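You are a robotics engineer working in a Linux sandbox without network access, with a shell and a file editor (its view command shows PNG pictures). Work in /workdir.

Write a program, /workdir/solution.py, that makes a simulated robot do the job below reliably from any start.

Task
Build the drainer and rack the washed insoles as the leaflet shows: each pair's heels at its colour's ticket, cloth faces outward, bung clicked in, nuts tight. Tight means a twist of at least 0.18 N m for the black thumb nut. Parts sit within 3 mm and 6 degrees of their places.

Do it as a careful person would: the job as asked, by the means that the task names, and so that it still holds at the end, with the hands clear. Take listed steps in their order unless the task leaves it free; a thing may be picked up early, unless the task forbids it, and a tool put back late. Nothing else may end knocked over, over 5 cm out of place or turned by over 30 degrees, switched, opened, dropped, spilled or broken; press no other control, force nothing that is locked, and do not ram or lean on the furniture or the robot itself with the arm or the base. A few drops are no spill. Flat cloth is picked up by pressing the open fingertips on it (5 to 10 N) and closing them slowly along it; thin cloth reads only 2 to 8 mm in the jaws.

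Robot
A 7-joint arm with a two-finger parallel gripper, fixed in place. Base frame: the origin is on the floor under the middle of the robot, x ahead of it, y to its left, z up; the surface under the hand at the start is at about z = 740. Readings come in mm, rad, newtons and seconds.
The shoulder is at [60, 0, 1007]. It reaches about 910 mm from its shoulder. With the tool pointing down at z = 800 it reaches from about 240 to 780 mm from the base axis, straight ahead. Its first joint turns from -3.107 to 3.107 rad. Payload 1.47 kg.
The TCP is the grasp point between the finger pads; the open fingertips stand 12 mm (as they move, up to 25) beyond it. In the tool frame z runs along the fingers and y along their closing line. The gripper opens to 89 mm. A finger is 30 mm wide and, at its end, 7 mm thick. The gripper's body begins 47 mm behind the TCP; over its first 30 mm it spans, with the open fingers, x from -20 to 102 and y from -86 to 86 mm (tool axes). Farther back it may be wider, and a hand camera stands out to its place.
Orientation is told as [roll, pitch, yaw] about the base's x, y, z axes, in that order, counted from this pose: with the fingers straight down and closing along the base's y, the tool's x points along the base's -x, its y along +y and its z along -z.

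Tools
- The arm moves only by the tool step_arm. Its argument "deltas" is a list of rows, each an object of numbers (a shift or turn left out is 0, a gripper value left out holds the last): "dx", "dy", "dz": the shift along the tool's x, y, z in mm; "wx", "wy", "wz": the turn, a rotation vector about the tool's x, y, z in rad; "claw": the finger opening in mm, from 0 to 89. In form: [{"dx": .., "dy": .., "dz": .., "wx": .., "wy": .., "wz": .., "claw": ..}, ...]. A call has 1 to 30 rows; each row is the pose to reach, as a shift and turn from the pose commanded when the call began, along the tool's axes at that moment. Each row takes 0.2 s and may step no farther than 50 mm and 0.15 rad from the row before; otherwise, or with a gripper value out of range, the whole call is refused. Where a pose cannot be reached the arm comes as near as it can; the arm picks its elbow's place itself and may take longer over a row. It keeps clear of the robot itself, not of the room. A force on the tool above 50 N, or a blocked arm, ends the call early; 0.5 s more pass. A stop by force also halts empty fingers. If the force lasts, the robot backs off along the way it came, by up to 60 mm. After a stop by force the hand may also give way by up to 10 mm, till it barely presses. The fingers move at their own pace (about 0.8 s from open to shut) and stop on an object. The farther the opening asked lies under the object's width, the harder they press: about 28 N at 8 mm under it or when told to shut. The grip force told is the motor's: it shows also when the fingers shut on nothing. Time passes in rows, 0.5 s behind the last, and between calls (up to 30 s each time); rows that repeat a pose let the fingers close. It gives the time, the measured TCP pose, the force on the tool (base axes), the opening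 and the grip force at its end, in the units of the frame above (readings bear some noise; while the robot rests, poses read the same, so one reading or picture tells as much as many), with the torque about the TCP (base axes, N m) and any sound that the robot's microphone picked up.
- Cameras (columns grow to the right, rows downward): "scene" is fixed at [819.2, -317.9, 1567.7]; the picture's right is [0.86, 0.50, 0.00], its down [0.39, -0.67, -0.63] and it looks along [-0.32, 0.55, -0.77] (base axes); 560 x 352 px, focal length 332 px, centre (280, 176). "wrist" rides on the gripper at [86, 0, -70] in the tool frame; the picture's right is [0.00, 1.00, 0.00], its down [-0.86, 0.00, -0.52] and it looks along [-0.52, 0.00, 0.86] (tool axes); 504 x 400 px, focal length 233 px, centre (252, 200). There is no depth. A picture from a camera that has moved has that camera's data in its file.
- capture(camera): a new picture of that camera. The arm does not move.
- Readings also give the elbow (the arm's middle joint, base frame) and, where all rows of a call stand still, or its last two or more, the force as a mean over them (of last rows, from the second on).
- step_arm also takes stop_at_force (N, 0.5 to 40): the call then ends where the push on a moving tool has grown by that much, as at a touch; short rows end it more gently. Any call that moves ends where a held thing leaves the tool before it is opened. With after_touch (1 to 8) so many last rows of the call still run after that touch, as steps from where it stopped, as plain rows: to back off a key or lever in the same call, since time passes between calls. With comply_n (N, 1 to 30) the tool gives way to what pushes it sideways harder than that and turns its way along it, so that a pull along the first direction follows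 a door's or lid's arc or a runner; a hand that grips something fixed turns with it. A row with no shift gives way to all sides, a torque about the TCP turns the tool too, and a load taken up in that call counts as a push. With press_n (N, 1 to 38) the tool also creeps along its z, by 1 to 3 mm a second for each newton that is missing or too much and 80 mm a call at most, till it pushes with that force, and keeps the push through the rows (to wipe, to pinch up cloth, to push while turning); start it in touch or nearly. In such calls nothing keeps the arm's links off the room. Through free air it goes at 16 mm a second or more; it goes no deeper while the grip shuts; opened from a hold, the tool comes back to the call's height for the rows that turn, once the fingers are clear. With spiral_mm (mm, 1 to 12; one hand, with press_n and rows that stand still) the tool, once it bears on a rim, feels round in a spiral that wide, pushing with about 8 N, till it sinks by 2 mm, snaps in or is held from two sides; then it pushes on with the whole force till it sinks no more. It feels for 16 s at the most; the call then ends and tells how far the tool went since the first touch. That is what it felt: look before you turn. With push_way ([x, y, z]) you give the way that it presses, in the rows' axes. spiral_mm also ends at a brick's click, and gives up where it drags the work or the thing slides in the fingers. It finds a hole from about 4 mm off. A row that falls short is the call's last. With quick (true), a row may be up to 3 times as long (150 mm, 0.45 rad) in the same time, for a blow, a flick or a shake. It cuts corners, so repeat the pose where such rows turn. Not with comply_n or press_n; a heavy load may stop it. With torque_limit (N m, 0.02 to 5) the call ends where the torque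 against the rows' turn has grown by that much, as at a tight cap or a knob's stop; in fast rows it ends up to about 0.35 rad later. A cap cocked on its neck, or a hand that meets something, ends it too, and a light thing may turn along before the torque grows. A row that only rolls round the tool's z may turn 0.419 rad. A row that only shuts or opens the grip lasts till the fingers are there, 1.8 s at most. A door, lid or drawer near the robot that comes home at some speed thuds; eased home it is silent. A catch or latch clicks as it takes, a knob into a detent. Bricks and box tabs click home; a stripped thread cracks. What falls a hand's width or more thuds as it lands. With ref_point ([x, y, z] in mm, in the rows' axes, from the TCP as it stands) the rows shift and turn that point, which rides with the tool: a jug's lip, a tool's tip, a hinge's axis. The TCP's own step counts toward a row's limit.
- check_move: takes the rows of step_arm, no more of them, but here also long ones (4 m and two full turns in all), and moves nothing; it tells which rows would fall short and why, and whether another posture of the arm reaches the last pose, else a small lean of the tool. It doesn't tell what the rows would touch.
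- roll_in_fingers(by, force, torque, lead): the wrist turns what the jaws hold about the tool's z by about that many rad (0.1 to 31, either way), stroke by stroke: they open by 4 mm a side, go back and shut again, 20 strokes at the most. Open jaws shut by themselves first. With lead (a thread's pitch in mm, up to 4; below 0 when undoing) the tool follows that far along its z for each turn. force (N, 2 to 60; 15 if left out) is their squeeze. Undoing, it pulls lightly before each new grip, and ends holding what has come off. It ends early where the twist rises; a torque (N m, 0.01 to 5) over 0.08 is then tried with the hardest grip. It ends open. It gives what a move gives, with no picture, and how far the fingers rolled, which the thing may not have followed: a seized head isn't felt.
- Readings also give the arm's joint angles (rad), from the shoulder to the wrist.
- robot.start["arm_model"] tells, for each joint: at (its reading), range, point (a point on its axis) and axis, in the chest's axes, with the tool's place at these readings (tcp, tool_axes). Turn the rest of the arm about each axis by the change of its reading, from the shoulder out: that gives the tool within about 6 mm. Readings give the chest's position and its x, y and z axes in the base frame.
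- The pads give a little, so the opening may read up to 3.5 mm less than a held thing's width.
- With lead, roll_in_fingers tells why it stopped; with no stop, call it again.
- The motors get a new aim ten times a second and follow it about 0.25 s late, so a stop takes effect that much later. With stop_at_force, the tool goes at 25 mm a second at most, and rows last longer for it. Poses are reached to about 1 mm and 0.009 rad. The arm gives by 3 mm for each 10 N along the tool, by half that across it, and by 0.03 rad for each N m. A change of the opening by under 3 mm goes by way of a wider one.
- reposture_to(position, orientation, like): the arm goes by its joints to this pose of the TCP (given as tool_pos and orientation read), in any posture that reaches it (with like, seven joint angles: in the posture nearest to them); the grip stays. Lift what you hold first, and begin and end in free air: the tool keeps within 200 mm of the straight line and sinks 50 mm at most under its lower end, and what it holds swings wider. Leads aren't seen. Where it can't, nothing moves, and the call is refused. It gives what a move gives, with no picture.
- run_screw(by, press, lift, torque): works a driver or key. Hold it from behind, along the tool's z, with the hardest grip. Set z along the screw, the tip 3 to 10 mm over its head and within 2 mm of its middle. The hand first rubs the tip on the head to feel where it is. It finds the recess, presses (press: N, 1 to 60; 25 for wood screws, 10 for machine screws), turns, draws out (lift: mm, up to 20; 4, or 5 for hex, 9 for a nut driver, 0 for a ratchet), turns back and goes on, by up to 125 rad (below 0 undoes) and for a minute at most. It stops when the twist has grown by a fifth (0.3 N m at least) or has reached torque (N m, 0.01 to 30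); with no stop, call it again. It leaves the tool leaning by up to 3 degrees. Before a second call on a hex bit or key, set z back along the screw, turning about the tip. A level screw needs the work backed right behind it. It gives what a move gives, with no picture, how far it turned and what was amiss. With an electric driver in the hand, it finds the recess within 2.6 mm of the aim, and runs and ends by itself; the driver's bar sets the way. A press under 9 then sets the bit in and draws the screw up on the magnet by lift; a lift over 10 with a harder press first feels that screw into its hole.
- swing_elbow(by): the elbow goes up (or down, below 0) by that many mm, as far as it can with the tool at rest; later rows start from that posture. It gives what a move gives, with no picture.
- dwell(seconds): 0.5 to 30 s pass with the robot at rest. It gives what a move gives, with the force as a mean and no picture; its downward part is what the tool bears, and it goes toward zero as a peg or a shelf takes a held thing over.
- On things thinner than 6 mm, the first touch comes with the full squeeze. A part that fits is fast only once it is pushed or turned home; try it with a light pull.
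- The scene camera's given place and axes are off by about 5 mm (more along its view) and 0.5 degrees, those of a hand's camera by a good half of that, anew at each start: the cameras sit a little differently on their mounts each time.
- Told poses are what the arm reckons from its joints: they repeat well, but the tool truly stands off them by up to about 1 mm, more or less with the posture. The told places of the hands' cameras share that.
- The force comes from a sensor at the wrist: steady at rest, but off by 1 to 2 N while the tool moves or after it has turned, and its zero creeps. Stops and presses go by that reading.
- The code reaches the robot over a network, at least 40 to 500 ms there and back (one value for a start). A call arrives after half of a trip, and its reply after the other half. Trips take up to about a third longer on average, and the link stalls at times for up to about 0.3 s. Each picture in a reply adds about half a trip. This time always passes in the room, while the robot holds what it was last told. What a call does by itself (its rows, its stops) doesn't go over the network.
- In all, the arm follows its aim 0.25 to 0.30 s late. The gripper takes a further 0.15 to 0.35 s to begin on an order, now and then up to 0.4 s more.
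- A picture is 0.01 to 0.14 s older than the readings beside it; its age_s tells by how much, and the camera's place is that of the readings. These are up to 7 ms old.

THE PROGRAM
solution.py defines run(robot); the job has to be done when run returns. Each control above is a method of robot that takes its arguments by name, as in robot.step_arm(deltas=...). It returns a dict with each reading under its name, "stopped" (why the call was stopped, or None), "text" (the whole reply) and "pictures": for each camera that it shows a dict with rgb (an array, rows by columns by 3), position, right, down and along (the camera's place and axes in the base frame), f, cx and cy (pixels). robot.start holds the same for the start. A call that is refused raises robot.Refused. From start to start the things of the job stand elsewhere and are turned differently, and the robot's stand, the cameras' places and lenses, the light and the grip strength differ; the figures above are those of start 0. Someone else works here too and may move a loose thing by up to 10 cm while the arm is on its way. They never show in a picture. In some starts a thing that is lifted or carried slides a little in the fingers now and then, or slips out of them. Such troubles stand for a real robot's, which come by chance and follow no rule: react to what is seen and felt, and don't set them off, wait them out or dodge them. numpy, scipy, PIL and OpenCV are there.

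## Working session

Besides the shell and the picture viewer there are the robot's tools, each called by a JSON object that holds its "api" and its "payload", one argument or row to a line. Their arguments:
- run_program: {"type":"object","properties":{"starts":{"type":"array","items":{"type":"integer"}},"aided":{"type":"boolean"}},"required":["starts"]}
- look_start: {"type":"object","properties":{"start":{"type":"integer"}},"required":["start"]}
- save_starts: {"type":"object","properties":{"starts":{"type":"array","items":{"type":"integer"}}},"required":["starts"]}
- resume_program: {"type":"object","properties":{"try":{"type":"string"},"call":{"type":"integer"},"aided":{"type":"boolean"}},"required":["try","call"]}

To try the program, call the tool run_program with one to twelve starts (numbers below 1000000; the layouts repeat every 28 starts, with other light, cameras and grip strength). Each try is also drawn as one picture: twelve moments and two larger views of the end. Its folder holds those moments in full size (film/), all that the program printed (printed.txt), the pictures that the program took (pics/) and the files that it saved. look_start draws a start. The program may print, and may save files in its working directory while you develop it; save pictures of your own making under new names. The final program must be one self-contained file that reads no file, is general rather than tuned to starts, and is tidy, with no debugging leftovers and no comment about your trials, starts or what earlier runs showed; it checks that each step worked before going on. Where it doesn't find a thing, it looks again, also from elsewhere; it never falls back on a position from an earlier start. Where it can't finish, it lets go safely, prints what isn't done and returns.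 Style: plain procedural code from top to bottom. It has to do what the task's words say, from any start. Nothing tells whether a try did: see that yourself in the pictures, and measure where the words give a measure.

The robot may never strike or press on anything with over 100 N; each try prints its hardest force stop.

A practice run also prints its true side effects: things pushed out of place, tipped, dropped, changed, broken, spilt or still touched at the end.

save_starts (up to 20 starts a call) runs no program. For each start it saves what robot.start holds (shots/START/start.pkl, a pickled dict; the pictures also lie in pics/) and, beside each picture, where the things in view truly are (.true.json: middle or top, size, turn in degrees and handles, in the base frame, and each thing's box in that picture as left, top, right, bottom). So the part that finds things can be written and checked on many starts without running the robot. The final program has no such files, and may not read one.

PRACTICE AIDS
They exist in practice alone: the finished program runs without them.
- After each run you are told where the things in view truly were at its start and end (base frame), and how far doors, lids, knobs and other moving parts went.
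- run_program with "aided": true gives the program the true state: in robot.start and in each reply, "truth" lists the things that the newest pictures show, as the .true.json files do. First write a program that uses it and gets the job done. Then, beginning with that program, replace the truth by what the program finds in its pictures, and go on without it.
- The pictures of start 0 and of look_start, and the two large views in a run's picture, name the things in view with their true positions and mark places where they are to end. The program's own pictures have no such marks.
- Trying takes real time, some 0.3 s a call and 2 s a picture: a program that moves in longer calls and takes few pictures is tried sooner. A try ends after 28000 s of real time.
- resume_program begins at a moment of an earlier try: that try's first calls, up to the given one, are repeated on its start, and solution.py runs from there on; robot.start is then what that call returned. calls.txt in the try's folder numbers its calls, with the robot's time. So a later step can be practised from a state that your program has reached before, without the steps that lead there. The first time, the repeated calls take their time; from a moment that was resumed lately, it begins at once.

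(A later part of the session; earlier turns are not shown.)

```bash
cd /workdir && cat src/i_work.py
```

```text
# ---------------------------------------------------------------- taking and setting parts

def close_look(part, tool, opening):
    """A view of a part from above the pose at which the tool will grip it."""
    stands = [raised(tool, 60 if part['kind'] in HALF_SPAN else 25)]
    if part['kind'] in ('comb', 'handle'):
        # Its place along its length is sure only where both ends show.
        stands = [within_reach(raised(tool @ pose(ahead), up)) for up in (60, 110, 170) for ahead in (0, 25, 50)]
        ends = apply(part['pose'], feet_of(part) * 1.13 + (0, 0, part['points'][:, 2].max()))
        obstacles = obstacles_for(None)
        stands = [stand for stand in stands if visit_cost(stand, opening, obstacles, 0) < np.inf
                  and all(-0.82 < y / z < 0.68 for _, y, z in apply(inv(stand @ STATE['mount']), ends))] + stands[6:7]
    return look_from(stands[0])


def reach_for(part, grip, opening):
    """Bring the open fingers round a part, after a last close look at it."""
    kind, before = part['kind'], part['pose']
    jaws = np.array([[(-15, -opening / 2 - 9, -30), (15, opening / 2 + 9, fingertip(opening))]])
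    clear = next(back for back in itertools.count(10, 2)
                 if gaps(jaws, apply(inv(backed(before @ grip, back)) @ before, part['points']))[0] > 6)
    climb()
    set_claw(opening)
    if on_end(part) or kind == 'nut' and part['base']:
        travel(within_reach(backed(before @ grip, clear)))
    else:
        view = close_look(part, backed(before @ grip, clear), opening)
        score = confirm(part, [view], dict(insole=ACROSS_SLOT, handle=(30, 30, 1, 1e-5, 1e-5, 0.3)).get(kind))
        dev(' seen', score, (inv(before) @ part['pose'])[:3, 3]); dev_draw(view, [part]) #DEV
        if score < SEEN:
            part['base'] = None
            raise RuntimeError('it is not where it was')
        if kind == 'comb':
            count_teeth(part, [view])
        part['pose'] = raised(part['pose'], before[2, 3] - part['pose'][2, 3])
    tool = part['pose'] @ grip
    move(within_reach(backed(tool, clear)))
    touched = feel(tool, 6)
    if norm((STATE['tool'] - tool)[:3, 3]) > (2.5 if touched else 5):
        part['misses'] += (tool,)
        raise RuntimeError('the fingers met something')
    settle(tool, [(0, 0, 15)], 0.6)


def take(part, plan, lift=None):
    """Pick a part up by the planned grip."""
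    grip, width, insole = leaned(plan['grip'], plan['lean'], plan['width']), plan['width'], part['kind'] == 'insole'
    thinnest = width if insole else min(width, size_of(part).min())
    reach_for(part, grip, plan['opening'])
    set_claw(0)
    dev(' gripped', STATE['opening']) #DEV
    if not 0.7 * thinnest < STATE['opening'] < width + 2.5 + 20 * abs(plan['lean']):
        set_claw(plan['opening'])
        part['misses'] += (STATE['aim'],)
        raise RuntimeError('the fingers did not get hold of it')
    lag = inv(part['pose'] @ grip) @ STATE['tool']
    if part['base'] or not insole or 'home' not in part:
        part['home'] = part['pose'], part['base']
    part['base'] = None
    STATE.update(held=part, width=thinnest,
                 in_hand=inv(plan['grip'] @ twist(lag[:3, 3] * (1, 0, 1), turn_of(lag) * (0, 1, 0))))
    move(raised(STATE['aim'], lift or FREEING.get(part['kind'], 20)), 12)
    if STATE['opening'] < 0.7 * width:
        raise RuntimeError('it has turned in the fingers')


def feet_of(part):
    return lattice((-1, 1), [0], [0]) * HALF_SPAN.get(part['kind'], 0)


def height_over(target):
    return (STATE['tool'] @ STATE['in_hand'])[2, 3] - target[2, 3]


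def press(force, spiral):
    return follow([STATE['aim']] * 5, press_n=force, spiral_mm=spiral, push_way=(-STATE['aim'][2, :3]).tolist())


def release(part, frame, base):
    part.update(pose=frame, base=base)
    STATE['held'] = None
    set_claw(STATE['opening'] + 10)
    move(within_reach(backed(STATE['aim'], 36)), 13)


def touch_down(part, frame, base):
    tool = frame @ inv(STATE['in_hand'])
    if not feel(raised(tool, 8), 4):
        settle(raised(tool, 8), apply(STATE['in_hand'], feet_of(part)), 0.8)
        feel(raised(STATE['aim'], -22), 3)
    dev(' set down', height_over(frame)) #DEV
    release(part, frame, base)


def set_down(part, frame, base=None):
    travel(raised(frame @ inv(STATE['in_hand']), 60 if base else 25))
    touch_down(part, frame, base)


def put_aside():
    """Let go of what is held where it is safe: an insole where it came from, all else on the bare table."""
    part = STATE['held']
    part['pose'], obstacles = STATE['tool'] @ STATE['in_hand'], obstacles_for(part)
    for spot in free_spots(part, present_rest(part)) if part['kind'] != 'insole' else []:
        if visit_cost(spot @ inv(STATE['in_hand']), STATE['opening'] + 10, obstacles, 25) < 2:
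            set_down(part, spot)
            return
    set_down(part, *part['home'])


def pushes_of(part):
    """Ways to push a part to where it has more room or is nearer, best first: a frame with x against the push, and how far."""
    obstacles, points, centre, pushes = obstacles_for(part), apply(part['pose'], part['points']), middle_of(part), []
    for yaw in np.arange(0, 12, 3 if size_of(part).max() > 50 else 1) * np.pi / 6:
        frame = pose(*centre[:2], points[:, 2].min(), yaw_of(part['pose']) + yaw)
        local, near = apply(inv(frame), points), apply(inv(frame), obstacles)
        low, high = local.min(0), local.max(0)
        ahead = near[(near[:, 0] < low[0] + 3) & (near[:, 1] > low[1] + 2) & (near[:, 1] < high[1] - 2), 0]
        waist = np.clip([[low, high]], -35, 35) + [[(0, 0, -9), (0, 0, 999)]]
        for distance in np.arange(20, min(low[0] - ahead.max(initial=-999) - 8, 161), 10):
            goal = apply(frame, (-distance, 0, 0))
            if inland(goal) > min(inland(centre), 20):
                room = min(gaps(waist, near + (distance, 0, 0))[0], 25)
                pushes.append((room - max(norm((goal - SHOULDER)[:2]), 680) / 4 - distance / 20, frame, distance))
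    return [push[1:] for push in sorted(pushes, key=lambda push: -push[0])]


def nudge(part):
    """Push a part that no grip can reach along the ground, with the fingertips behind it."""
    obstacles, points = obstacles_for(part), apply(part['pose'], part['points'])
    for frame, distance in pushes_of(part):
        side = int(apply(inv(frame), points)[:, 1].max() / 40)
        for along, heading, pitch in lattice(sorted(range(-side, side + 1), key=abs), (0, 3.14, 1.57, -1.57, 0.4, -0.4),
                                             np.arange(10) / 10):
            tool = frame @ tool_at((0, 40 * along, 2), heading, pitch) @ pose(15 * (pitch > 0), 0, -fingertip(4))
            while gaps(hand_boxes(4), apply(inv(tool), points)).min() < 5:
                tool = pose(*2 * frame[:3, 0]) @ tool
            path = [pose(*-push * frame[:3, 0]) @ tool for push in np.linspace(0, distance + 5, 6)]
            if all(visit_cost(step, 4, obstacles, 20) < np.inf for step in path):
                dev(' NUDGE', -distance * frame[:2, 0], along, heading, pitch) #DEV
                climb()
                set_claw(4)
                travel(raised(tool, 20))
                if feel(tool, 4):
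                    move(raised(STATE['aim'], 2))
                feel(raised(path[-1], (STATE['aim'] - tool)[2, 3]), 5)
                move(raised(STATE['aim'], 20))
                return
    raise LookupError(f"no way to grip the {part['colour']} {part['kind']} was found")


def slot_spots(insole, slope):
    """Poses for an insole with one end in a free slot of a comb and the other end raised by the slope."""
    pan, spots = first_of('pan'), []
    racked = [(inv(pan['pose']) @ item['pose'])[0, 3] for item in THINGS if item['kind'] == 'insole' and item['base'] is pan]
    for x, side, end in lattice(range(-98, 99, 28), (1, -1), (1, -1)):
        if all(abs(x - other) > 14 for other in racked) and (slope or side == -1 == end):
            spots.append(pan['pose'] @ pose(x, 60 * side, FLOOR + 14 + 7 * slope, side * end * np.pi / 2)
                         @ twist(turn=(0, end * slope, 0)) @ pose(7 * side - 65 if end > 0 else 76))
    return spots


def resting_places(part):
    """Lists of poses at which a part may be set down on the way to its seat, the most upright first."""
    rests = rests_of(part)
    if part['kind'] == 'insole':
        flat = twist((0, 0, 3), (np.pi / 2 * np.sign(part['pose'][2, 1]), 0, 0)) @ pose(z=-40)
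        return [slot_spots(part, slope) for slope in (0, 0.6, 0.8)] + [free_spots(part, flat)]
    if part['kind'] == 'comb':
        # A comb on its side is stood on end, where its faces can be gripped.
        rests[1:1] = [twist((0, 0, 119), (0, np.pi / 2, 0)) @ pose(0, 0, -24, flip) for flip in (0, np.pi)]
    if part['kind'] == 'handle':
        # A handle on its edge is tilted till it will fall flat.
        rests[1:] = [twist((0, 0, 13 * np.sin(1)), (1, 0, 0))]
    return [free_spots(part, rest) for rest in rests]


def shift(part, grips, spots, leans=(0,), dearest=np.inf):
    """Move a part by one of the grips to one of the spots where it has not been yet; tell whether there was a way."""
    spots = [spot for spot in spots
             if all(norm((spot - old)[2, :3]) > 0.3 or norm((spot - old)[:2, 3]) > 50 for old in part['fetched_from'])]
    plan = choose_grip(part, grips, spots, 25, leans, dearest)
    if plan:
        dev(' FETCH', show(plan['target']), plan['target'][2, 2], (plan['target'] @ plan['grip'])[:3, 2]) #DEV
        take(part, plan)
        set_down(part, plan['target'])
    return bool(plan)


def fetch(part):
    """Bring a part that no grip can take straight to its seat to a better place; tell whether there was a way."""
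    if part['kind'] in ROUND and part['pose'][2, 2] < -0.99:
        part['pose'] = pose(*part['pose'][:3, 3], bearing_of(part['pose'][:3, 3]) + np.pi / 2) @ DOWN
    part['fetched_from'] += (part['pose'],)
    leans = sorted(0.07 * np.arange(-5, 6), key=abs)[:11 if part['kind'] == 'comb' else 7]
    grips = grips_of(part) + (fallen_grips(part) if part['pose'][2, 2] < 0.98 else [])
    return any(shift(part, grips, spots, leans, dearest)
               for dearest, spots in itertools.product((5, np.inf), resting_places(part)))


def pluck(part):
    """Lift a small part out of a tight place anyhow and leave it on the bare table; tell whether there was a way."""
    return size_of(part).max() < 50 and shift(part, rough_grips(part), free_spots(part, present_rest(part)))


def ease_on(target):
    """Lower the handle over the rods one end first, a millimetre at a time, shifting the end that meets its rod."""
    misses, height, unloaded = [0, 0], ENTRY['handle'] + 9, None
    while height > ENTRY['handle'] - 14:
        if max(misses) >= 20:
            return
        x, y = np.add(SHIFTS[misses[0]], (0.4 * np.sin(misses[1]), 0))
        swing = (0, 0.9, -0.9, 0.4, -0.4, 1.8, -1.8, 2.7, -2.7)[misses[1] % 9] / (2 * ROD_X)
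        tool = target @ pose(x - ROD_X, y, height, swing) @ twist(turn=(0, -0.035, 0)) @ pose(ROD_X) @ inv(STATE['in_hand'])
        if unloaded is None:
            move(tool)
            note(STATE['robot'].dwell(seconds=1))
            unloaded = STATE['force'], STATE['torque']
        follow([tool])
        force, torque = STATE['force'] - unloaded[0], STATE['torque'] - unloaded[1]
        moment = (torque + np.cross(STATE['tool'][:3, 3] - apply(target, (0, 0, 26)), force) / 1000) @ target[:3, 1]
        end = int(moment < 0)
        load = 0.4 * force[2] + 0.6 * abs(moment) / (ROD_X / 1000)
        dev('  settle ease', height, force[2], moment, load) #DEV
        if load > 0.8 and height + 10 * end > ENTRY['handle'] - 4.5:
            dev(' miss', end, height, load) #DEV
            misses[end], height = misses[end] + 1, height + 2.5
            follow([raised(tool, 2.5)])
        else:
            height -= 1
    feel(target @ pose(x - ROD_X, y, 11, swing) @ pose(ROD_X) @ inv(STATE['in_hand']), 5)
    feel(raised(STATE['aim'], -15), 5)
    dev(' eased', height_over(target), STATE['force'] - unloaded[0], STATE['torque'] - unloaded[1]) #DEV
    if height_over(target) > 3:
        # It may rest on the step below the rods' threads.
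        press(10, 1.5)


def peck(part, target):
    """Lower the held part into its seat; where it meets the rim, lift it and try again a little to the side."""
    kind, heading = part['kind'], pose(yaw=yaw_of(STATE['aim']))
    entry, over = ENTRY[kind], ENTRY[kind] + 9
    for x, y in SHIFTS[:1 if kind == 'insole' else 24]:
        above = pose(*apply(heading, (x, y, over))) @ target @ inv(STATE['in_hand'])
        if not feel(above, 4):
            settle(above, apply(STATE['in_hand'], feet_of(part)), 0.7 if kind in HALF_SPAN else 0.5)
            if not feel(raised(STATE['aim'], entry - 6 - over), 2.5, 1.0):
                feel(raised(STATE['aim'], -entry), 4)
        if PLAY[kind] < height_over(target) < entry - 4 and kind != 'post':
            feel(raised(STATE['aim'], -height_over(target) - 6), 9)
        dev(' felt', height_over(target), x, y) #DEV
        if height_over(target) < max(PLAY[kind], entry - 25):
            return
        over = max(height_over(target), entry) + 4
        move(raised(STATE['aim'], over - height_over(target)), 8)


def put(part, seat):
    """Feel the held part into its seat in the pan and let it go there."""
    pan, kind, entry = first_of('pan'), part['kind'], ENTRY[part['kind']]
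    before, above = pan['pose'], raised(pan['pose'] @ seat @ inv(STATE['in_hand']), entry + 30)
    view = look_from(above)
    score = confirm(pan, [view])
    dev(' pan', score, show(pan['pose'])); dev_draw(view, [part, pan]) #DEV
    if score < SEEN:
        locate(pan)
        if shift_since(pan, before) > 1:
            raise RuntimeError('the pan is not where it was')
        travel(above)
    target, play = pan['pose'] @ seat, PLAY[kind]
    move(raised(target @ inv(STATE['in_hand']), entry + 14))
    if kind == 'handle':
        ease_on(target)
    else:
        peck(part, target)
    dev(' home', height_over(target)) #DEV
    if height_over(target) > play or kind == 'bung' and 'snap' not in press(30, 4)['text']:
        move(raised(STATE['tool'], entry + 12 - min(height_over(target), entry)), 8)
        raise RuntimeError('it did not go home')
    release(part, target, pan)


def is_seated(part, seat):
    """Look whether a part sits in its place; a long one, which may have an end up, is looked at from both sides."""
    pan, kind = first_of('pan'), part['kind']
    views = [overview(middle_of(part) + side * part['pose'][:3, 1]) for side in ((-130, 130) if kind in HALF_SPAN else [0])]
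    confirm(pan, views)
    for _ in range(2):
        score = confirm(part, views, dict(insole=IN_SLOT, comb=UNROLLED, handle=UNROLLED).get(kind))
    offset = inv(pan['pose'] @ seat) @ part['pose']
    dev(' placed', score, offset[:3, 3], apply(offset, feet_of(part))[:, 2]); dev_draw(views[-1], [part, pan]) #DEV
    if score < SEEN:
        part['base'] = None
        return False
    allowed = dict(insole=(1.7, 3), post=(5, 5), handle=(8, 5)).get(kind, 3)
    if np.any(abs(offset[:2, 3]) > allowed) or apply(offset, feet_of(part))[:, 2].max() > 7:
        return False
    part['pose'] = part['pose'] if kind == 'insole' else pan['pose'] @ seat
    return True


def stroke_of(nut):
    """The least pitched grip on a nut that can swing well round its rod, and how far it swings to each side."""
    obstacles, best = obstacles_for(nut), (None, 0.0)
    down = raised(nut['pose'], min(nut['turned'] / (2 * np.pi) - THREAD, 0))
    for pitch in np.arange(7) * 0.14:
        grip, swing = grip_at(0, 2.5, 0, pitch, 7, 27), 0.0
        while swing < 1.3 and all(visit_cost(down @ pose(yaw=side * (swing + 0.2)) @ grip, 37, obstacles, 25) < np.inf
                                  for side in (-1, 1)):
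            swing += 0.1
        best = max(best, (grip, swing), key=lambda entry: entry[1])
        if swing > 0.85:
            break
    if best[1] < 0.3:
        raise RuntimeError('the hand cannot turn round the rod')
    return best


def tighten(nut):
    """Run a nut down its rod stroke by stroke, then turn it in small steps till the wrist feels it tight."""
    nut['pose'] = pose(*nut['pose'][:3, 3], bearing_of(nut['pose'][:3, 3]))
    grip, swing = stroke_of(nut)
    dev(' stroke', np.arcsin(grip[2, 0]), swing) #DEV
    reach_for(nut, grip, 37)
    trim, snug, peak = pose(*(STATE['aim'] - nut['pose'] @ grip)[:3, 3]), False, 0.0
    top, last = raised(nut['pose'], min(nut['turned'] / (2 * np.pi), THREAD)), nut['turned'] + 2 * np.pi * (THREAD + 3)
    while peak < TIGHT:
        angles = np.linspace(swing, -swing, int(2 * swing / (0.04 if snug else 0.14)) + 2)
        drops = np.minimum((nut['turned'] + swing - angles) / (2 * np.pi), THREAD)
        path = [trim @ raised(top, -drop) @ pose(yaw=angle) @ grip for angle, drop in zip(angles, drops)]
        move_round(path[0], nut['pose'][:3, 3])
        unloaded = twist_about(nut)
        set_claw(0)
        if abs(STATE['opening'] - 27) > 3:
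            set_claw(37)
            nut['base'] = nut['base'] if nut['turned'] else None
            raise RuntimeError('the fingers did not get hold of it')
        if snug:
            twists = [] #DEV
            for frame in path[1:]:
                follow([frame])
                peak = max(peak, twist_about(nut) - unloaded)
                twists.append(twist_about(nut) - unloaded) #DEV
                if peak > TIGHT + 0.07:
                    break
            dev(' twists', nut['turned'], np.array(twists)) #DEV
            snug = peak > 0.1
        else:
            snug = bool(follow(path[1:], torque_limit=0.12)['stopped'])
            dev('  settle stroke', nut['turned'], snug, STATE['force'], twist_about(nut) - unloaded) #DEV
        nut['turned'] += abs(turn_of(STATE['tool'] @ inv(path[0]))[2])
        nut['pose'] = raised(top, -min(nut['turned'] / (2 * np.pi), THREAD))
        set_claw(37)
        if nut['turned'] > last:
            nut.update(pose=rolled(nut, nut['pose'], np.pi), turned=0.0)
            raise RuntimeError('it turns without getting tight, so it will be tried the other way up')
    move(within_reach(raised(STATE['aim'], 30)), 13)
    if nut['turned'] < 2 * np.pi * (THREAD - 3):
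        raise RuntimeError('it jams before it is down')


def twist_about(nut):
    lever = (STATE['tool'][:3, 3] - nut['pose'][:3, 3]) / 1000
    return (STATE['torque'] + np.cross(lever, STATE['force']))[2]


def move_round(goal, centre):
    """Go to the goal on an arc round the upright through the centre."""
    turn = turn_of(STATE['aim'] @ inv(goal))[2]
    angles = np.linspace(turn, 0, int(abs(turn) / 0.14) + 2)[1:]
    if follow([pose(*centre, angle) @ pose(*-centre) @ goal for angle in angles])['stopped']:
        raise RuntimeError('the turn back was stopped')


def install(part, seat):
    """Bring a part to its seat, trying again after whatever goes wrong; tell whether it is there."""
    pan, kind, disturbed = first_of('pan'), part['kind'], False
    for _ in range(ATTEMPTS):
        try:
            if STATE['held'] is not None:
                put_aside()
            if part['base'] is not pan:
                locate(part, disturbed)
            elif kind == 'nut' and part['pose'][2, 2] > 0:
                tighten(part)
                return True
            targets = [pan['pose'] @ seat @ turn for turn in turns_of(part)]
            plan = choose_grip(part, grips_of(part), targets, ENTRY[kind] + 14)
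            if plan is None:
                disturbed = kind == 'insole'  # it sinks into the slots as it is let go
                if not fetch(part):
                    disturbed = True
                    if not pluck(part):
                        nudge(part)
                continue
            place, disturbed = inv(pan['pose']) @ plan['target'], True
            if kind == 'insole' and part['base'] is pan:
                take(part, plan, 8)  # it need only slide along its slots
                touch_down(part, plan['target'], pan)
            else:
                take(part, plan)
                put(part, place)
            # The bung was heard to click in; a nut is judged as it is tightened.
            if kind == 'bung' or kind != 'nut' and is_seated(part, place):
                return True
        except (RuntimeError, STATE['robot'].Refused) as trouble:
            print(f"Trouble with the {part['colour']} {kind}: {trouble}.")
            dev(' TROUBLE', trouble) #DEV
            disturbed = True
    return False


def steps():
    """The parts with their seats in the pan's frame, in the leaflet's order."""
    def parts(kind, colour=None):
        found = [item for item in THINGS if item['kind'] == kind and colour in (None, item['colour'])]
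        return sorted(found, key=lambda item: -item.get('cloth', 0))

    order = [(first_of('bung'), pose(z=9))]
    order += zip(parts('comb'), (pose(0, 60, FLOOR), pose(0, -60, FLOOR)))
    order += [(parts('ticket', colour)[0], pose(x, SLOT_Y, FLOOR + 2)) for colour, x in zip(PAIRS, SLOTS)]
    for colour, x in zip(PAIRS, SLOTS):
        order += zip(parts('insole', colour), [pose(x + side, 15.7, FLOOR + 14, np.pi / 2) for side in (-14, 14)])
    order += zip(parts('post'), (pose(-ROD_X, 0, FLOOR), pose(ROD_X, 0, FLOOR)))
    order += [(first_of('handle'), pose(z=FLOOR + 135))]
    order += zip(parts('nut'), [pose(x, 0, FLOOR + 147 + THREAD) for x in (-ROD_X, ROD_X)])
    return order


def clear_hand():
    """Set down what is still held, open the fingers a little and raise the hand."""
    try:
        if STATE['held'] is not None:
            put_aside()
        set_claw(STATE['opening'] + 8)
        follow(way_up(STATE['aim'], 130))
    except (RuntimeError, STATE['robot'].Refused) as trouble:
        print(f'The hand could not get clear: {trouble}.')


def run(robot):
    THINGS.clear()
    STATE.update(robot=robot, arm=robot.start['arm_model'], table=740.0, gain=np.ones(3), held=None, fell=False)
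    note(robot.start)
    picture, camera = robot.start['pictures']['wrist'], np.eye(4)
    camera[:3] = np.c_[picture['right'], picture['down'], picture['along'], picture['position']]
    STATE.update(aim=STATE['tool'], mount=inv(STATE['tool']) @ twist(camera[:3, 3], turn_of(camera)))
    left = ['the whole job']
    try:
        survey()
        order = steps()
        left = [f"{part['colour']} {part['kind']}" for part, _ in order]
        for part, seat in order:
            dev('STEP', part['colour'], part['kind'], show(part['pose'])) #DEV
            if not install(part, seat):
                break
            left.pop(0)
        # What fell on the rack may have pushed an insole along its slots.
        for part, seat in order if STATE['fell'] and not left else []:
            dev('STEP again', part['kind']) #DEV
            if part['kind'] == 'insole' and not is_seated(part, seat) and not (part['base'] and install(part, seat)):
                left.append(f"{part['colour']} insole")
    except (LookupError, RuntimeError, robot.Refused) as trouble:
        print(f'Stopped: {trouble}.')
        dev(' STOPPED', trouble) #DEV
    clear_hand()
    print(f"Not done: {', '.join(left)}." if left else 'The drainer is built and the insoles are racked.')
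```

```bash
cd /workdir && cat src/d_find.py src/d_free.py; cat src/dev.py dev.py 2>/dev/null | head -120; cat h.py; cat t36.py
```

```text
# ---------------------------------------------------------------- finding things

def balance_colours(views):
    """Scale the camera's colours so that the table shows in its known colour."""
    pixels = []
    for view in views:
        below = camera_of(view)[:3, 3] * (1, 1, 0) + lattice(range(-90, 91, 6), range(-90, 91, 6), [STATE['table']])
        outward = 140 * unit((below.mean(0) - SHOULDER) * (1, 1, 0))
        pixels.append(sample(view['soft'], project(view, below + outward)[None])[0])
    pixels = np.log(np.vstack(pixels) + 1.0)
    pixels = pixels[pixels.mean(1) > np.percentile(pixels.mean(1), 80) - 0.3]
    tints = pixels - pixels.mean(1, keepdims=True)
    alike = norm(tints[::10, None] - tints, axis=2) < 0.012
    common = alike.sum(1) > 0.4 * alike.sum(1).max()
    warmest = np.argmax(np.where(common, tints[::10, 0] - tints[::10, 2] + 0.04 * alike.mean(1) / alike.mean(1).max(), -9))
    STATE['gain'] = np.float32(COLOURS['table'] / np.exp(np.median(pixels[alike[warmest]], 0)))
    for view in views:
        view['soft'] *= STATE['gain']


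def likeness(pixels, colour):
    """How much pixels look like a colour in any light, from 0 to 1; 'bright' runs from -1 to 1."""
    seen = np.log(pixels + np.float32(12))
    if colour == 'bright':
        return np.clip(2.5 * (seen[..., 2] - np.float32(np.log(COLOURS['table'][2] + 12))), -1, 0.6)
    if colour == 'edge':
        return np.max([likeness(pixels, pair) for pair in PAIRS], 0)
    known = np.log(np.float32(COLOURS['steel' if colour == 'pale' else colour]) + 12)
    light = (seen - known).mean(-1)
    tint = norm(seen - known - light[..., None], axis=-1)
    spread = dict(steel=0.06, pale=0.2, black=0.2).get(colour, 0.07 + 0.3 * float(norm(known - known.mean())))
    shade = np.maximum(light - 0.25, 0) + np.maximum(-light - (9 if colour == 'black' else 0.5), 0)
    return np.exp(-(tint / spread) ** 2 - (shade / 0.3) ** 2)


def open_pixels(view, item):
    """1 where a view shows neither the hand nor another known thing, the pan aside."""
    mask = np.ones(view['soft'].shape[:2], np.float32)
    known = [other for other in others_than(item) if other['kind'] not in ('pan', 'block') and other['base'] is not item]
    for other in [view['hand']] + known:
        for solid in other['solids']:
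            points = apply(other['pose'], solid['edges'][:, 0])
            points = points[apply(inv(camera_of(view)), points)[:, 2] > 15]
            if len(points):
                cv2.fillConvexPoly(mask, cv2.convexHull(np.int32(np.round(project(view, points)))), 0)
    return mask


def propose(item, views, centre, span):
    """The poses within a square round the centre where the views show a standing thing's colours best."""
    marks = marks_of(item)
    radius = max(norm(points[:, :2], axis=1).max() for _, _, points in marks)
    cell = 6.0 if item['kind'] == 'leaflet' else 3.0
    inner, pad = int(span / cell), int(radius / cell) + 2
    steps = np.arange(-inner - pad, inner + pad + 1) * cell
    ground = np.stack(np.broadcast_arrays(centre[0] + steps[:, None], centre[1] + steps, STATE['table']), -1)
    masks, layers = [open_pixels(view, item) for view in views], {}
    for colour, height in {(colour, round(z)) for colour, _, points in marks for z in points[:, 2]}:
        total, seen = 0, 0.3
        for view, mask in zip(views, masks):
            pixels = project(view, ground + (0, 0, height))
            valid = sample(mask, pixels) * inside(view, pixels)
            total, seen = total + valid * sample(likeness(view['soft'], colour), pixels), seen + valid
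        layers[colour, height] = cv2.GaussianBlur(total / seen, (0, 0), 0.6)
    size = 2 * inner + 1
    best, best_yaw = np.full((size, size), -9, np.float32), np.zeros((size, size))
    full = 2 * np.pi if item['kind'] in ('leaflet', 'tub') else np.pi
    for yaw in np.arange(0, full, 1.5 * cell / radius):
        score = np.zeros_like(best)
        for colour, weight, points in marks:
            for x, y, z in apply(pose(yaw=yaw), points):
                i, j = pad + round(x / cell), pad + round(y / cell)
                score += weight / len(points) * layers[colour, round(z)][i:i + size, j:j + size]
        best_yaw[score > best] = yaw
        best = np.maximum(best, score)
    found = []
    for _ in range(4):
        i, j = np.unravel_index(best.argmax(), best.shape)
        found.append((best[i, j], pose(*ground[pad + i, pad + j], best_yaw[i, j])))
        cv2.circle(best, (int(j), int(i)), 6, -9, -1)
    return found


def best_views(item, views, count=4):
    shown = [len(seen_edges(view, item)[0]) / norm(camera_of(view)[:3, 3] - middle_of(item)) for view in views]
    return [views[i] for i in np.argsort(shown)[::-1][:count] if shown[i] > 0]


def rests_of(item):
    """The ways in which a thing may stand or lie, with its middle over the origin."""
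    rests = [np.eye(4)]
    for angle in TIPS.get(item['kind'], ()):
        points = apply(twist(turn=(angle, 0, 0)), item['points'])
        rests.append(twist((0, np.sin(angle) * size_of(item)[2] / 2, -points[:, 2].min()), (angle, 0, 0)))
    return rests


def ground_at(points):
    """How high the floor of the pan or the tub lies over the table, if any of the points is over one."""
    return FLOOR * any((abs(apply(inv(item['pose']), points)[..., :2]) < HOLLOW[item['kind']]).all(-1).any()
                       for item in THINGS if item['kind'] in HOLLOW)


def count_teeth(comb, views):
    """Shift a comb by whole teeth to where the views show its ends."""
    frame, scores = comb['pose'], {}
    for teeth in range(-3, 4):
        comb['pose'] = frame @ pose(28 * teeth)
        scores[teeth] = agreement(comb, views) - 0.015 * abs(teeth)
    comb['pose'] = frame @ pose(28 * max(scores, key=scores.get))


def search(item, views, centre, span):
    """Set a standing thing to the pose at which the views show it best, and tell how well they do."""
    tried, kind, proposals = [], item['kind'], propose(item, views, centre, span)
    for (score, frame), yaw in itertools.product(proposals, (0, np.pi) if kind == 'pan' else [0]):
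        if score >= proposals[0][0] - 0.2:
            set_pose(item, raised(frame, ground_at(frame[:3, 3]) * (kind in ENTRY)) @ pose(yaw=yaw))
            edges = fit(item, best_views(item, views), (3, 2))
            tried.append((score * edges, item['pose'], score, edges))
    tried.sort(key=lambda entry: -entry[0])
    STATE['tried'] = tried #DEV
    there = [entry for entry in tried if norm(entry[1][:2, 3] - tried[0][1][:2, 3]) < 35 and entry[0] >= tried[0][0] - 0.2]
    set_pose(item, max(there, key=lambda entry: entry[3] + 0.2 * entry[2])[1])
    if kind == 'comb':
        count_teeth(item, best_views(item, views))
    return tried[0][0]


def colours_at(item, views, points):
    """The colours that the views show at those of a thing's points that nothing hides."""
    colours = [np.zeros((0, 3), np.float32)]
    for view in views:
        eye, places = camera_of(view)[:3, 3], apply(item['pose'], points)
        depth = cast([item, view['hand']] + others_than(item), eye, unit(places - eye))[0]
        shown = inside(view, project(view, places)) & (depth > norm(places - eye, axis=1) - 1)
        colours.append(sample(view['soft'], project(view, places)[None])[0][shown])
    return np.vstack(colours)


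def sort_by_colour(kind, holder, places, colours, views):
    """Add the things that stand at the holder's places, each with the colour that shows there."""
    spots = lattice((-7, 0, 7), [0], [40])
    costs = np.zeros((len(places), len(colours), 2))
    for j, colour in enumerate(colours):
        item = model(kind, colour)
        if kind == 'insole':
            spots = item['points'][(item['points'][:, 2] > 50) & (item['points'][:, 1] > 2.9)] * (1, 0, 1)
        for i, turn in itertools.product(range(len(places)), (0, 1)):
            item['pose'] = holder['pose'] @ places[i] @ pose(yaw=turn * np.pi)
            alike = likeness(colours_at(item, views, spots), colour)
            costs[i, j, turn] = -np.log(alike.sum() / (len(alike) + 1) + 1e-6)
    items = []
    for i, j in zip(*linear_sum_assignment(costs.min(2))):
        frame = holder['pose'] @ places[i] @ pose(yaw=costs[i, j].argmin() * np.pi)
        items.append(dict(model(kind, colours[j]), pose=frame, base=holder))
    THINGS.extend(items)
    STATE['costs'] = costs #DEV
    return items


def cloth_side(insole, views):
    """Above 0 where the cloth, which is darker and more coloured than the foam, faces along the insole's y."""
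    faces = [colours_at(insole, views, lattice(range(45, 91, 9), [y], (54, 59, 64))) for y in (-3, 3)]
    if min(map(len, faces)) < 5:
        return 0.0
    darkest = [np.log(np.median(face, 0).min() + 12) for face in faces]
    return darkest[0] - darkest[1]


# ---------------------------------------------------------------- finding a fallen part in any pose

def likeness_to(pixels, item):
    shades = dict(comb=['dim_white'], handle=['dim_teal'], insole=['foam', 'lit_foam']).get(item['kind'], [])
    return np.max([likeness(pixels, colour) for colour in [item['colour'], *shades]], 0)


def clues_of(view, part):
    """For each pixel its colour, how far it is like the part and unlike what is known there, and how far off that is."""
    rows, columns = np.indices(view['soft'].shape[:2])[:, ::2, ::2]
    pixels, scene = np.c_[columns.ravel(), rows.ravel()], others_than(part)
    depth, colour, owner = cast(scene + [view['hand']], camera_of(view)[:3, 3], rays_of(view, pixels))
    dim = (colour.mean(1) < 160) | (owner == [item['kind'] for item in scene].index('leaflet'))
    known = np.float32([depth * inside(view, pixels), dim, owner]).reshape(3, *rows.shape)
    depth, dim, owner = (cv2.resize(layer, view['soft'].shape[1::-1], interpolation=cv2.INTER_NEAREST) for layer in known)
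    shades, doubt = np.log(cv2.GaussianBlur(view['soft'], (0, 0), 1) + 12), np.zeros_like(depth)
    for index in np.unique(owner[owner < len(scene)]).astype(int):
        kind = 'table' if index < 0 else scene[index]['kind']
        area = cv2.dilate(np.uint8(owner == index), None, iterations=16 if kind == 'leaflet' else 2) > 0
        if kind in ('table', 'pan'):
            # Only a slight tint or a deep shade tells grey cloth and foam from the table and the steel.
            typical = likeness(view['soft'][area], 'steel' if kind == 'pan' else kind) ** 2 + 1e-6
            change = shades[area] - np.average(shades[area], 0, typical)
            usual = np.exp(-(change.std(1) / 0.017) ** 4 - (np.minimum(change.mean(1), 0) / 0.6) ** 4)
            usual *= part['colour'] in PAIRS
        else:
            usual = np.maximum(likeness_to(view['soft'][area], scene[index]), (owner[area] == index) * (kind == 'leaflet'))
        doubt[area] = np.maximum(doubt[area], usual)
    if (part['colour'], part['kind']) == ('grey', 'ticket'):
        # It shows as a small dark patch where a light surface is due.
        reach = int(18 * view['f'] / (camera_of(view)[2, 3] - STATE['table']))
        darkness = cv2.morphologyEx(shades[..., 1], cv2.MORPH_BLACKHAT, None, iterations=reach)
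        doubt = np.maximum(cv2.dilate(dim, None, iterations=2), np.exp(-(darkness / 0.2) ** 4))
    return np.dstack([np.log(view['soft'] + 30), likeness_to(view['soft'], part) * (1 - 0.75 * doubt), depth])


def outline_scores(part, frames, views, clues):
    """For many poses at once, how well the views show the part's colour just inside its outline and not outside."""
    edges = np.vstack([solid['edges'] for solid in part['solids'] if np.ptp(solid['bounds'][:, 2]) > 0.5])
    point, _, face1, face2 = np.float32(np.random.default_rng(0).permutation(edges)[:200]).transpose(1, 0, 2)
    total, count = 0, 0
    for view, clue in zip(views, clues):
        relative, sides = np.float32(inv(camera_of(view)) @ frames), []
        front1, front2 = (inv(relative)[:, :3, 3] @ face.T > np.sum(face * point, 1) for face in (face1, face2))
        which, edge = np.nonzero(front1 != front2)
        for out in (-1.7, 2.2):
            local = relative[:, :3, :3].reshape(-1, 3) @ (point + out * (face1 + face2)).T
            local = local.reshape(len(frames), 3, -1)[which, :, edge] + relative[which, :3, 3]
            pixel = local[:, :2] / np.maximum(local[:, 2:], 1) * view['f'] + view['centre'] + 0.5
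            column, row = np.int32(np.clip(pixel, 0, np.array(clue.shape[1::-1]) - 1)).T
            sides.append(clue[row, column])
        inner, outer = sides
        shown = norm(local, axis=1) < inner[:, 4] + 5
        contrast = np.tanh(2.5 * norm(inner[:, :3] - outer[:, :3], axis=1))
        value = inner[:, 3] * (0.25 + 0.45 * contrast + 0.3 * (1 - outer[:, 3]))
        total = total + np.bincount(which, shown * value, len(frames))
        count = count + np.bincount(which, 0.5 + 0.5 * shown, len(frames))
    sunk = STATE['table'] - (frames[:, 2, :3] @ point.T).min(1) - frames[:, 2, 3]
    upside_down = (frames[:, 2, 2] < -0.7) * dict(comb=1.0, bung=0.0).get(part['kind'], 0.1)
    # A ticket seldom comes to rest aslant or on top of something.
    perched = np.clip(-0.03 * (sunk + FLOOR + 2), 0, 0.2) + np.clip(0.99 - abs(frames[:, 2, :3]).max(1), 0, 0.1)
    astray = np.clip(-0.01 * (inland(frames[:, :3, 3]) + 40), 0, 0.2)
    return total / count - 0.02 * np.maximum(sunk - 1, 0) - upside_down - perched * (part['kind'] == 'ticket') - astray


def twists(shifts, turns):
    frames = np.tile(np.eye(4), (len(turns), 1, 1))
    frames[:, :3, :3], frames[:, :3, 3] = Rotation.from_rotvec(turns).as_matrix(), shifts
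    return frames


def first_guesses(part, views, clues, span, rng, count=9000):
    """Poses at random that put a point of the part where all the views show its colour."""
    centre, table, ticket = middle_of(part)[:2], STATE['table'], part['kind'] == 'ticket'
    spots = rng.uniform((*centre - span, table), (*centre + span, table + (60 if ticket else ROD_TOP)), (300000, 3))
    votes, voters = 0, 0.5
    for view, clue in zip(views, clues):
        alike, depth = sample(clue[..., 3:], project(view, spots).reshape(500, -1, 2)).reshape(-1, 2).T
        shown = norm(spots - camera_of(view)[:3, 3], axis=1) < depth
        votes, voters = votes + alike * shown, voters + 0.2 + 0.8 * shown
    chance = (votes / voters) ** (4 if ticket else 8) * np.where(inland(spots) > -40, 1, 0.05) + 1e-12
    spots = spots[rng.choice(len(spots), count, p=chance / chance.sum())]
    yaws = yaw_of(part['pose']) + rng.normal(0, rng.choice((0.2, 9, 9), count))
    tips = rng.choice((0, 0, 0, 0.5, 1, 1.57, 1.57, 2.1, 3.14), count) * rng.choice((-1, 1), count)
    axes = rng.choice([(1, 0, 0), (1, 0, 0), (1 - ticket, ticket, 0)], count)
    tilts = rng.normal(0, rng.choice((0.03, 0.12), (count, 1)), (count, 3)) + tips[:, None] * axes
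    points = rng.choice(part['points'], count)
    return twists(spots, np.outer(yaws, (0, 0, 1))) @ twists(0, tilts) @ twists(-points, 0 * points)


def ranked(frames, scores, middle):
    """The best of the frames first; one that lies where better ones do counts less."""
    order = np.argsort(-scores)[:1200]
    centres = (frames[order] @ middle)[:, :3, 3]
    rivals = np.tril(norm(centres[:, None] - centres, axis=2) < 15, -1).sum(1)
    return frames[order[np.argsort(0.06 * np.log1p(rivals) - scores[order])]]


def best_outlines(part, views, clues, span):
    """The poses whose outlines fit best, after ever smaller random steps from the first guesses."""
    rng, middle, size = np.random.default_rng(len(views)), pose(*bounds_of(part).mean(0)), size_of(part)
    frames = np.vstack([[part['pose']], first_guesses(part, views, clues, span, rng)])
    scores, levers = outline_scores(part, frames, views, clues), np.sqrt(size @ size - size ** 2) / 2
    for step, count in zip(np.geomspace(4 + size.max() / 25, 0.7, 30), np.geomspace(400, 30, 30).astype(int)):
        moves = rng.normal(0, step, (count * 12, 6)) * (rng.random((count * 12, 6)) < 0.5)
        moves[::12] = 0
        frames = np.repeat(ranked(frames, scores, middle)[:count], 12, 0)
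        frames = frames @ middle @ twists(moves[:, :3], moves[:, 3:] / levers) @ inv(middle)
        scores = outline_scores(part, frames, views, clues)
        best = scores.reshape(count, 12).argmax(1) + 12 * np.arange(count)
        frames, scores = frames[best], scores[best]
    return ranked(frames, scores, middle)[:10 if part['colour'] in PAIRS else 4]


def rolled(part, frame, angle):
    """A part's frame turned about its x through its middle."""
    middle = bounds_of(part).mean(0)
    return frame @ twist(middle, (angle, 0, 0)) @ pose(*-middle)


def face_up(part, frame):
    """Of the turns about its z that leave a part the same, the one with its y most upward."""
    if part['kind'] in ROUND:
        return frame @ pose(yaw=np.arctan2(-frame[2, 0], frame[2, 1]))
    return frame @ pose(yaw=np.pi * (frame[2, 1] < 0 and part['kind'] != 'insole'))


def variants_of(part, frame):
    """Poses with much the same outline as the frame's, each with its slack: free, upright or at rest."""
    frame, centre = face_up(part, frame), apply(frame, bounds_of(part).mean(0))
    rolls = dict(comb=[np.pi], handle=(0.8, 1.6, 2.4), nut=[np.pi / 2]).get(part['kind'], [])
    variants = [(rolled(part, frame, roll), FREELY) for roll in (0, *rolls)]
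    variants.append((rolled(part, frame, -np.arctan2(frame[2, 1], frame[2, 2])), UNROLLED))
    for rest in rests_of(part) if part['kind'] != 'insole' else []:
        count = 1 if abs(rest[2, 2]) > 0.9 else 8 if part['kind'] == 'bung' else 2
        for yaw in yaw_of(frame) + np.arange(count) * 2 * np.pi / count:
            resting = pose(*centre[:2], STATE['table'] + ground_at(centre), yaw) @ rest
            if -12 < centre[2] - apply(resting, bounds_of(part).mean(0))[2] < 30:
                variants.append((resting, ON_TABLE))
    return variants


def search_freely(part, views, span):
    """Set a part to the pose, upright or not, at which the views show it best, and tell how well they do."""
    clues, tried = [clues_of(view, part) for view in views], []
    STATE['tried'] = [] #DEV
    frames = [*best_outlines(part, views, clues, span), part['pose'], *part.get('home', ())[:1]]
    if part['kind'] == 'comb':
        search(part, views, middle_of(part), span)
        frames.append(part['pose'])
    for frame in frames:
        for part['pose'], slack in variants_of(part, frame):
            if part['kind'] == 'comb':
                count_teeth(part, views)
            edges = fit(part, views, (4, 3, 2), slack, pose(*middle_of(part), yaw_of(part['pose'])))
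            outline = outline_scores(part, part['pose'][None], views, clues)[0]
            tried.append((edges + 0.7 * outline + {FREELY: 0, UNROLLED: 0.04, ON_TABLE: 0.07}[slack], part['pose']))
            STATE['tried'].append((tried[-1][0], 0, 0, edges, outline, tried[-1][0])) #DEV
    STATE['tried'].sort(reverse=True) #DEV
    score, part['pose'] = max(tried, key=lambda entry: entry[0])
    lowest = min(apply(part['pose'], part['points']), key=lambda point: point[2])
    sunk = STATE['table'] + ground_at(0.8 * lowest + 0.2 * middle_of(part)) - lowest[2]
    part['pose'] = raised(face_up(part, part['pose']), max(sunk, 0))
    return score


def set_top_end(part, views, before):
    """Tell a part's like ends apart: its top falls away from where it was, and a ticket's top bears its number."""
    away = (middle_of(part) - apply(before, bounds_of(part).mean(0))) * (1, 1, 0)
    evidence = part['pose'][:3, 2] @ (before[:3, 2] + 0.3 * unit(away))
    if part['kind'] == 'ticket' and part['pose'][2, 1] > 0.5:
        ends = [colours_at(part, views, lattice(range(-7, 8, 2), [3], range(z, z + 11, 2))) for z in (5, 25)]
        if min(map(len, ends)) > 20:
            evidence = ends[1].min(1).std() - ends[0].min(1).std()
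    if evidence < 0 and part['kind'] in ('ticket', 'post', 'handle', 'nut'):
        part['pose'] = face_up(part, rolled(part, part['pose'], np.pi))




import pickle,re,time,traceback
np.set_printoptions(suppress=True,precision=2,linewidth=190)
DEV=dict(log=[],looks=[],calls=0,t=0)
def show(f): return f'{f[0,3]:.1f} {f[1,3]:.1f} {f[2,3]:.1f} {np.degrees(yaw_of(f)):.2f}'
def fmt(a):
    if isinstance(a,(float,np.floating)): return f'{a:.2f}'
    if isinstance(a,(tuple,list)): return '('+' '.join(map(fmt,a))+')'
    return re.sub(r'\s+',' ',str(a)) if isinstance(a,np.ndarray) else str(a)
def dev(*a): DEV['log'].append(f"{DEV['calls']:4d} {len(DEV['looks']):3d} {DEV['t']:4.0f} "+' '.join(map(fmt,a)))
def dev_note(r):
    DEV['calls']+=1;DEV['t']=r['t']
    extra=[l for l in r['text'].split('\n') if l and not re.match(r'(t|tool_pos|orientation|ft_force|wrist_torque|gripper_width|grasp_force|joint angles|elbow|chest position|chest axes|mean force|joints allow|stops so far)\b.*:',l)]
    if extra or r.get('stopped'): dev('    >',(str(r.get('stopped'))+' | '+' / '.join(l for l in extra if not r.get('stopped') or r['stopped'] not in l)).replace('the force on the tool changed by as much as was asked; the commanded pose now lies on the row\'s line, as far along as the tool got','TOUCH')[:400])
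def dev_look():
    DEV['calls']+=1
    DEV['looks'].append(dict({k:STATE.get(k) for k in('tool','opening','mount','table','gain','in_hand','ahead','width','spread')},held=[t is STATE['held'] for t in THINGS],things=[{k:(v if k!='base' else ([i for i,o in enumerate(THINGS) if o is v]+[None])[0]) for k,v in t.items() if k not in('solids','edges','points','home')} for t in THINGS]))
def dev_draw(v,things,k=2):
    im=cv2.resize(np.uint8(np.clip(v['soft'],0,255)),None,fx=k,fy=k,interpolation=cv2.INTER_CUBIC)
    for t in things:
        e=seen_edges(v,t)
        for q,c in zip(project(v,apply(t['pose'],e[0])),e[2]): cv2.circle(im,tuple(np.int32((q+.5)*k)),1,(255,0,0) if norm(c)>105 else (0,0,255),-1)
    cv2.imwrite(f"o{len(DEV['looks']):03d}.jpg",im[:,:,::-1])
_run=run
def run(robot):
    try: _run(robot)
    except Exception as e: dev('CRASH',traceback.format_exc());print('CRASH',repr(e)[:200])
    finally:
        dev('END cpu',time.process_time());open('log.txt','w').write('\n'.join(DEV['log'])+'\n');pickle.dump(DEV['looks'],open('looks.pkl','wb'))

def dev_carry(path): return path
import pickle,time,sys,glob
for f in sorted(glob.glob('/workdir/src/*.py')): exec(compile(open(f).read(),f,'exec'))
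exec(open('/workdir/dev.py').read())
from u import save,grid
np.set_printoptions(suppress=True,precision=2,linewidth=190)
def T4(R,p):
    H=np.eye(4);H[:3,:3]=Rotation.from_matrix(R).as_matrix();H[:3,3]=p;return H
def load9(s):
    P,T=pickle.load(open(f'runs/009_start{s}/pics.pkl','rb'))
    THINGS.clear();STATE.update(table=740.,gain=np.ones(3))
    p=P[0];STATE['mount']=inv(T4(p['tR'],p['tp']))@T4(np.c_[p['right'],p['down'],p['along']],p['position'])
    return [view_of(p,T4(p['tR'],p['tp']),p['w']) for p in P],T
def draw(v,k=2,things=None):
    im=cv2.resize(np.uint8(np.clip(v['soft'],0,255)),None,fx=k,fy=k,interpolation=cv2.INTER_CUBIC)
    for t in things or THINGS:
        e=seen_edges(v,t)
        for q,c in zip(project(v,apply(t['pose'],e[0])),e[2]): cv2.circle(im,tuple(np.int32((q+.5)*k)),1 if k>1.5 else 0,(255,0,0) if norm(c)>105 else (0,0,255),-1)
    return im
def show(f): return f'{f[0,3]:.1f} {f[1,3]:.1f} {f[2,3]:.1f} {np.degrees(yaw_of(f)):.1f}'
import json,os
def replay(run,n):
    """state and view at look n (1-based)"""
    L=pickle.load(open(f'runs/{run}/looks.pkl','rb'));l=L[n-1]
    F=sorted(glob.glob(f'runs/{run}/pics/*wrist.png'),key=lambda f:int(f.split('/')[-1].split('_')[0]));f=F[n-1+len(F)-len(L)];p=json.load(open(f.replace('.png','.json')));p['rgb']=cv2.imread(f)[:,:,::-1]
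    THINGS[:]=[dict(model(t['kind'],t['colour']),**t) for t in l['things']]
    for t in THINGS: t['base']=None if t['base'] is None else THINGS[t['base']]
    STATE.update({k:l[k] for k in('tool','opening','mount','table','gain','in_hand','ahead','width')},held=THINGS[l['held'].index(True)] if any(l['held']) else None,aim=l['tool'])
    v=view_of(p,l['tool'],l['opening']);v['p']=p;return v
AM=pickle.load(open('shots/0/start.pkl','rb'))['arm_model']
def fk(q):
    T=np.eye(4)
    for a,b,p,x in zip(q,AM['at'],AM['point'],AM['axis']): T=T@pose(*p)@twist(turn=unit(np.array(x))*(a-b))@pose(*-np.array(p))
    return pose(z=1007)@T@T4(np.array(AM['tool_axes']).T,AM['tcp'])
def state(run,n):
    l=pickle.load(open(f'runs/{run}/looks.pkl','rb'))[n-1]
    THINGS[:]=[dict(model(t['kind'],t['colour']),**t) for t in l['things']]
    for t in THINGS: t['base']=None if t['base'] is None else THINGS[t['base']]
    STATE.update({k:l[k] for k in('tool','opening','mount','table','gain','in_hand','ahead','width','spread')},held=None,aim=l['tool'],arm=AM)
exec(open('h.py').read());a=sys.argv[1:];sys.argv=sys.argv[:1];exec(open('t21.py').read())
def take(p,plan): t=p['pose']@plan['grip'];O.append(f"take(w{plan['width']:.0f} o{plan['opening']:.0f} x{plan['grip'][0,3]:.0f} p{np.arctan2(t[2,0],-t[2,2]):.1f} s{t[2,1]:.1f})")
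def current(run,n):
    "index of the part being worked on at look n, and its step"
    st=[l.split() for l in open(f'runs/{run}/log.txt') if ' STEP' in l];st=[w for w in st if int(w[1])<n];w=st[-1]
    state(run,int(w[1])+1);p0=np.array(w[6:9],float)
    return min([i for i,t in enumerate(THINGS) if t['kind']==w[5]],key=lambda i:norm(THINGS[i]['pose'][:3,3]-p0)),len(st)-1
def refind(run,n):
    i,k=current(run,n);V=[replay(run,n-j) for j in (5,2,1,0)];state(run,n);part=THINGS[i]
    search_freely(part,V[1:]+V[:1],20+size_of(part).max()/2);return part,steps()[k][1]
if a and ':' in a[0]:
  for x in a:
    run,n=x.split(':');part,seat=refind(run,int(n))
    print(x,'%.0f'%np.degrees(np.arccos(min(part['pose'][2,2],1))),go(part,seat),flush=True)
```

```bash
cd /workdir && ./L 028_start20 'STEP| pan |TROUBLE|placed|calibrated|MOVED' 170 | head -90
```

```text
; found pan 0.41 331.4 393.3 740.0 -43.69 1.00; calibrated (1.46 0.60) 330.2 392.8 739.9 -43.74 [89.41 0.22 -75.16]; found leaflet 0.26 586.1 554.1 739.9 33.18 1.00; foun
  75  20  125 STEP red bung 541.6 61.7 739.9 172.40; trace [541.62 61.73] (0.74 0.63 1.25) [541.84 62.18 749.96]; close (0.74 0.67 1.28) [541.75 62.22 749.96] [0 0.95 -0.
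 150  35  314 STEP white comb 511.4 258.0 739.9 49.32; plan 0.07 ([0. 0. 47.5] 0.00 0); seen 0.75 [0.15 0.51 -0.]; carry 24 [207 126 239] [67 133 122 102 106]; pan 0.74; 
 185  40  376 STEP white comb 489.4 519.1 739.9 126.00; weak leaflet 0.38; plan 0.11 ([0. 0. 47.5] 0.00 0); seen 0.74 [-0.21 -0.64 -0.]; carry 24 [149 139 175] [67 87 92 
 215  45  434 STEP grey ticket 460.5 73.8 743.9 141.86; plan 0.08 ([0. 0. 44.5] 0.00 0); seen 0.64 [-0.86 0.38 -0.]; carry 37 [119 159 160] [68 114 114 139 124 119 94]; p
 244  49  490 STEP blue ticket 391.3 128.2 743.9 141.86; plan 0.09 ([0. 0. 44.5] 0.00 0); seen 0.78 [-1.43 0.12 -0.]; carry 43 [107 131 173] [68 105 105 135 125 95 95 94]
 275  53  552 STEP orange ticket 495.1 46.6 743.9 -38.14; plan 0.09 ([0. 0. 44.5] 0.00 0); seen 0.62 [0.98 0.46 -0.]; carry 40 [107 128 158] [68 94 99 99 139 114 94 95]; 
 302  57  607 STEP purple ticket 425.9 101.0 743.9 141.86; plan 0.10 ([0. 0. 44.5] 0.00 0); seen 0.75 [-0.92 0.32 -0.]; carry 10 [90 126] [68 84 94 94]; pan 0.59; felt -0
 328  61  652 STEP grey insole 174.4 655.9 747.9 61.50; plan 1.05 ([41.44 0. 88.4] 0.14 0); seen 0.86 [0. 0.23 -0.]; carry 19 [244 243 257] [186 208 208 283]; pan 0.77; f
 357  66  708 STEP grey insole 100.1 696.3 747.9 61.46; plan 0.82 ([22.95 0. 84.39] 0.28 0); seen 0.78 [0. -0.05 0.]; carry 19 [230 230 237 246] [182 199 204 279 279 170]
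 387  71  763 STEP blue insole 223.1 629.1 747.9 61.50; MOVED tub 0.44 (0.76 0.48) 137.2 676.8 739.9 61.43 137.2 676.3 739.9 62.00; plan 0.39 ([26.44 0. 80.63] 0.14 0); s
 416  76  815 STEP blue insole 51.1 722.7 747.9 61.46; plan 0.59 ([22.95 0. 81.94] 0.28 0); seen 0.75 [0. 0.31 0.]; carry 25 [222 227 228 236] [179 196 196 196 276 216 21
 448  81  874 STEP orange insole 124.5 683.4 747.9 61.52; weak pan 0.45; plan 0.43 ([26.44 0. 78.66] 0.14 0); seen 0.78 [0. -0.51 0.]; carry 21 [224 225 231 234] [176 194
 479  86  934 STEP orange insole 198.5 642.7 747.9 61.52; plan 0.30 ([26.44 0. 78.66] 0.14 0); seen 0.77 [0 -0.04 0.]; carry 23 [215 220 229 232] [176 143 273 213 213 164
 508  91  989 STEP purple insole 76.1 709.7 747.9 61.47; plan 0.77 ([22.95 0. 77.52] 0.28 0); seen 0.68 [0 0.7 0.]; carry 26 [213 202 218 227] [175 187 192 192 213 213 21
 537  96 1047 STEP purple insole 150.0 669.6 747.9 61.53; weak pan 0.44; plan 1.49 ([-52.05 0. 58.61] 0.28 0); seen 0.57 [0 0.29 0.]; carry 30 [195 184 204 174 211] [156 
 671 117 1368 STEP black post 656.7 179.0 749.9 59.49; plan 0.33 ([0. 0. 129.5] 0.00 0); seen 0.74 [1.47 -0.6 -0.]; carry 27 [249 300 252 302] [219 210 210 210 255 265 26
 698 121 1432 STEP black post 687.2 230.7 749.9 59.49; plan 0.38 ([0. 0. 129.5] 0.00 0); seen 0.77 [1.65 -0.48 -0.]; carry 16 [238 253] [219 209 209 209 324]; pan 0.76; f
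 726 125 1494 STEP teal handle 570.2 245.9 739.9 43.75; plan 0.07 ([0. 0. 27.14] 0.00 0); seen 0.63 [0.32 0.24 0.73]; carry 20 [180 154 204] [47 70 145 205 220]; pan 0.79
 779 130 1572 STEP black nut 621.4 118.7 739.9 133.07; plan 0.00 ([0. 0. 27.58] 0.00 0); seen 0.82 [-0.04 -0.41 -0.]; carry 27 [142 150 187 149 192] [47 70 70 110 155 160
 881 133 1843 STEP black nut 696.9 117.8 739.9 133.07; MOVED stand 0.33 (0.61 0.44) 671.9 204.9 739.9 59.49 672.0 204.6 739.9 59.23; weak stand 0.44; weak strip 0.00; pla
```

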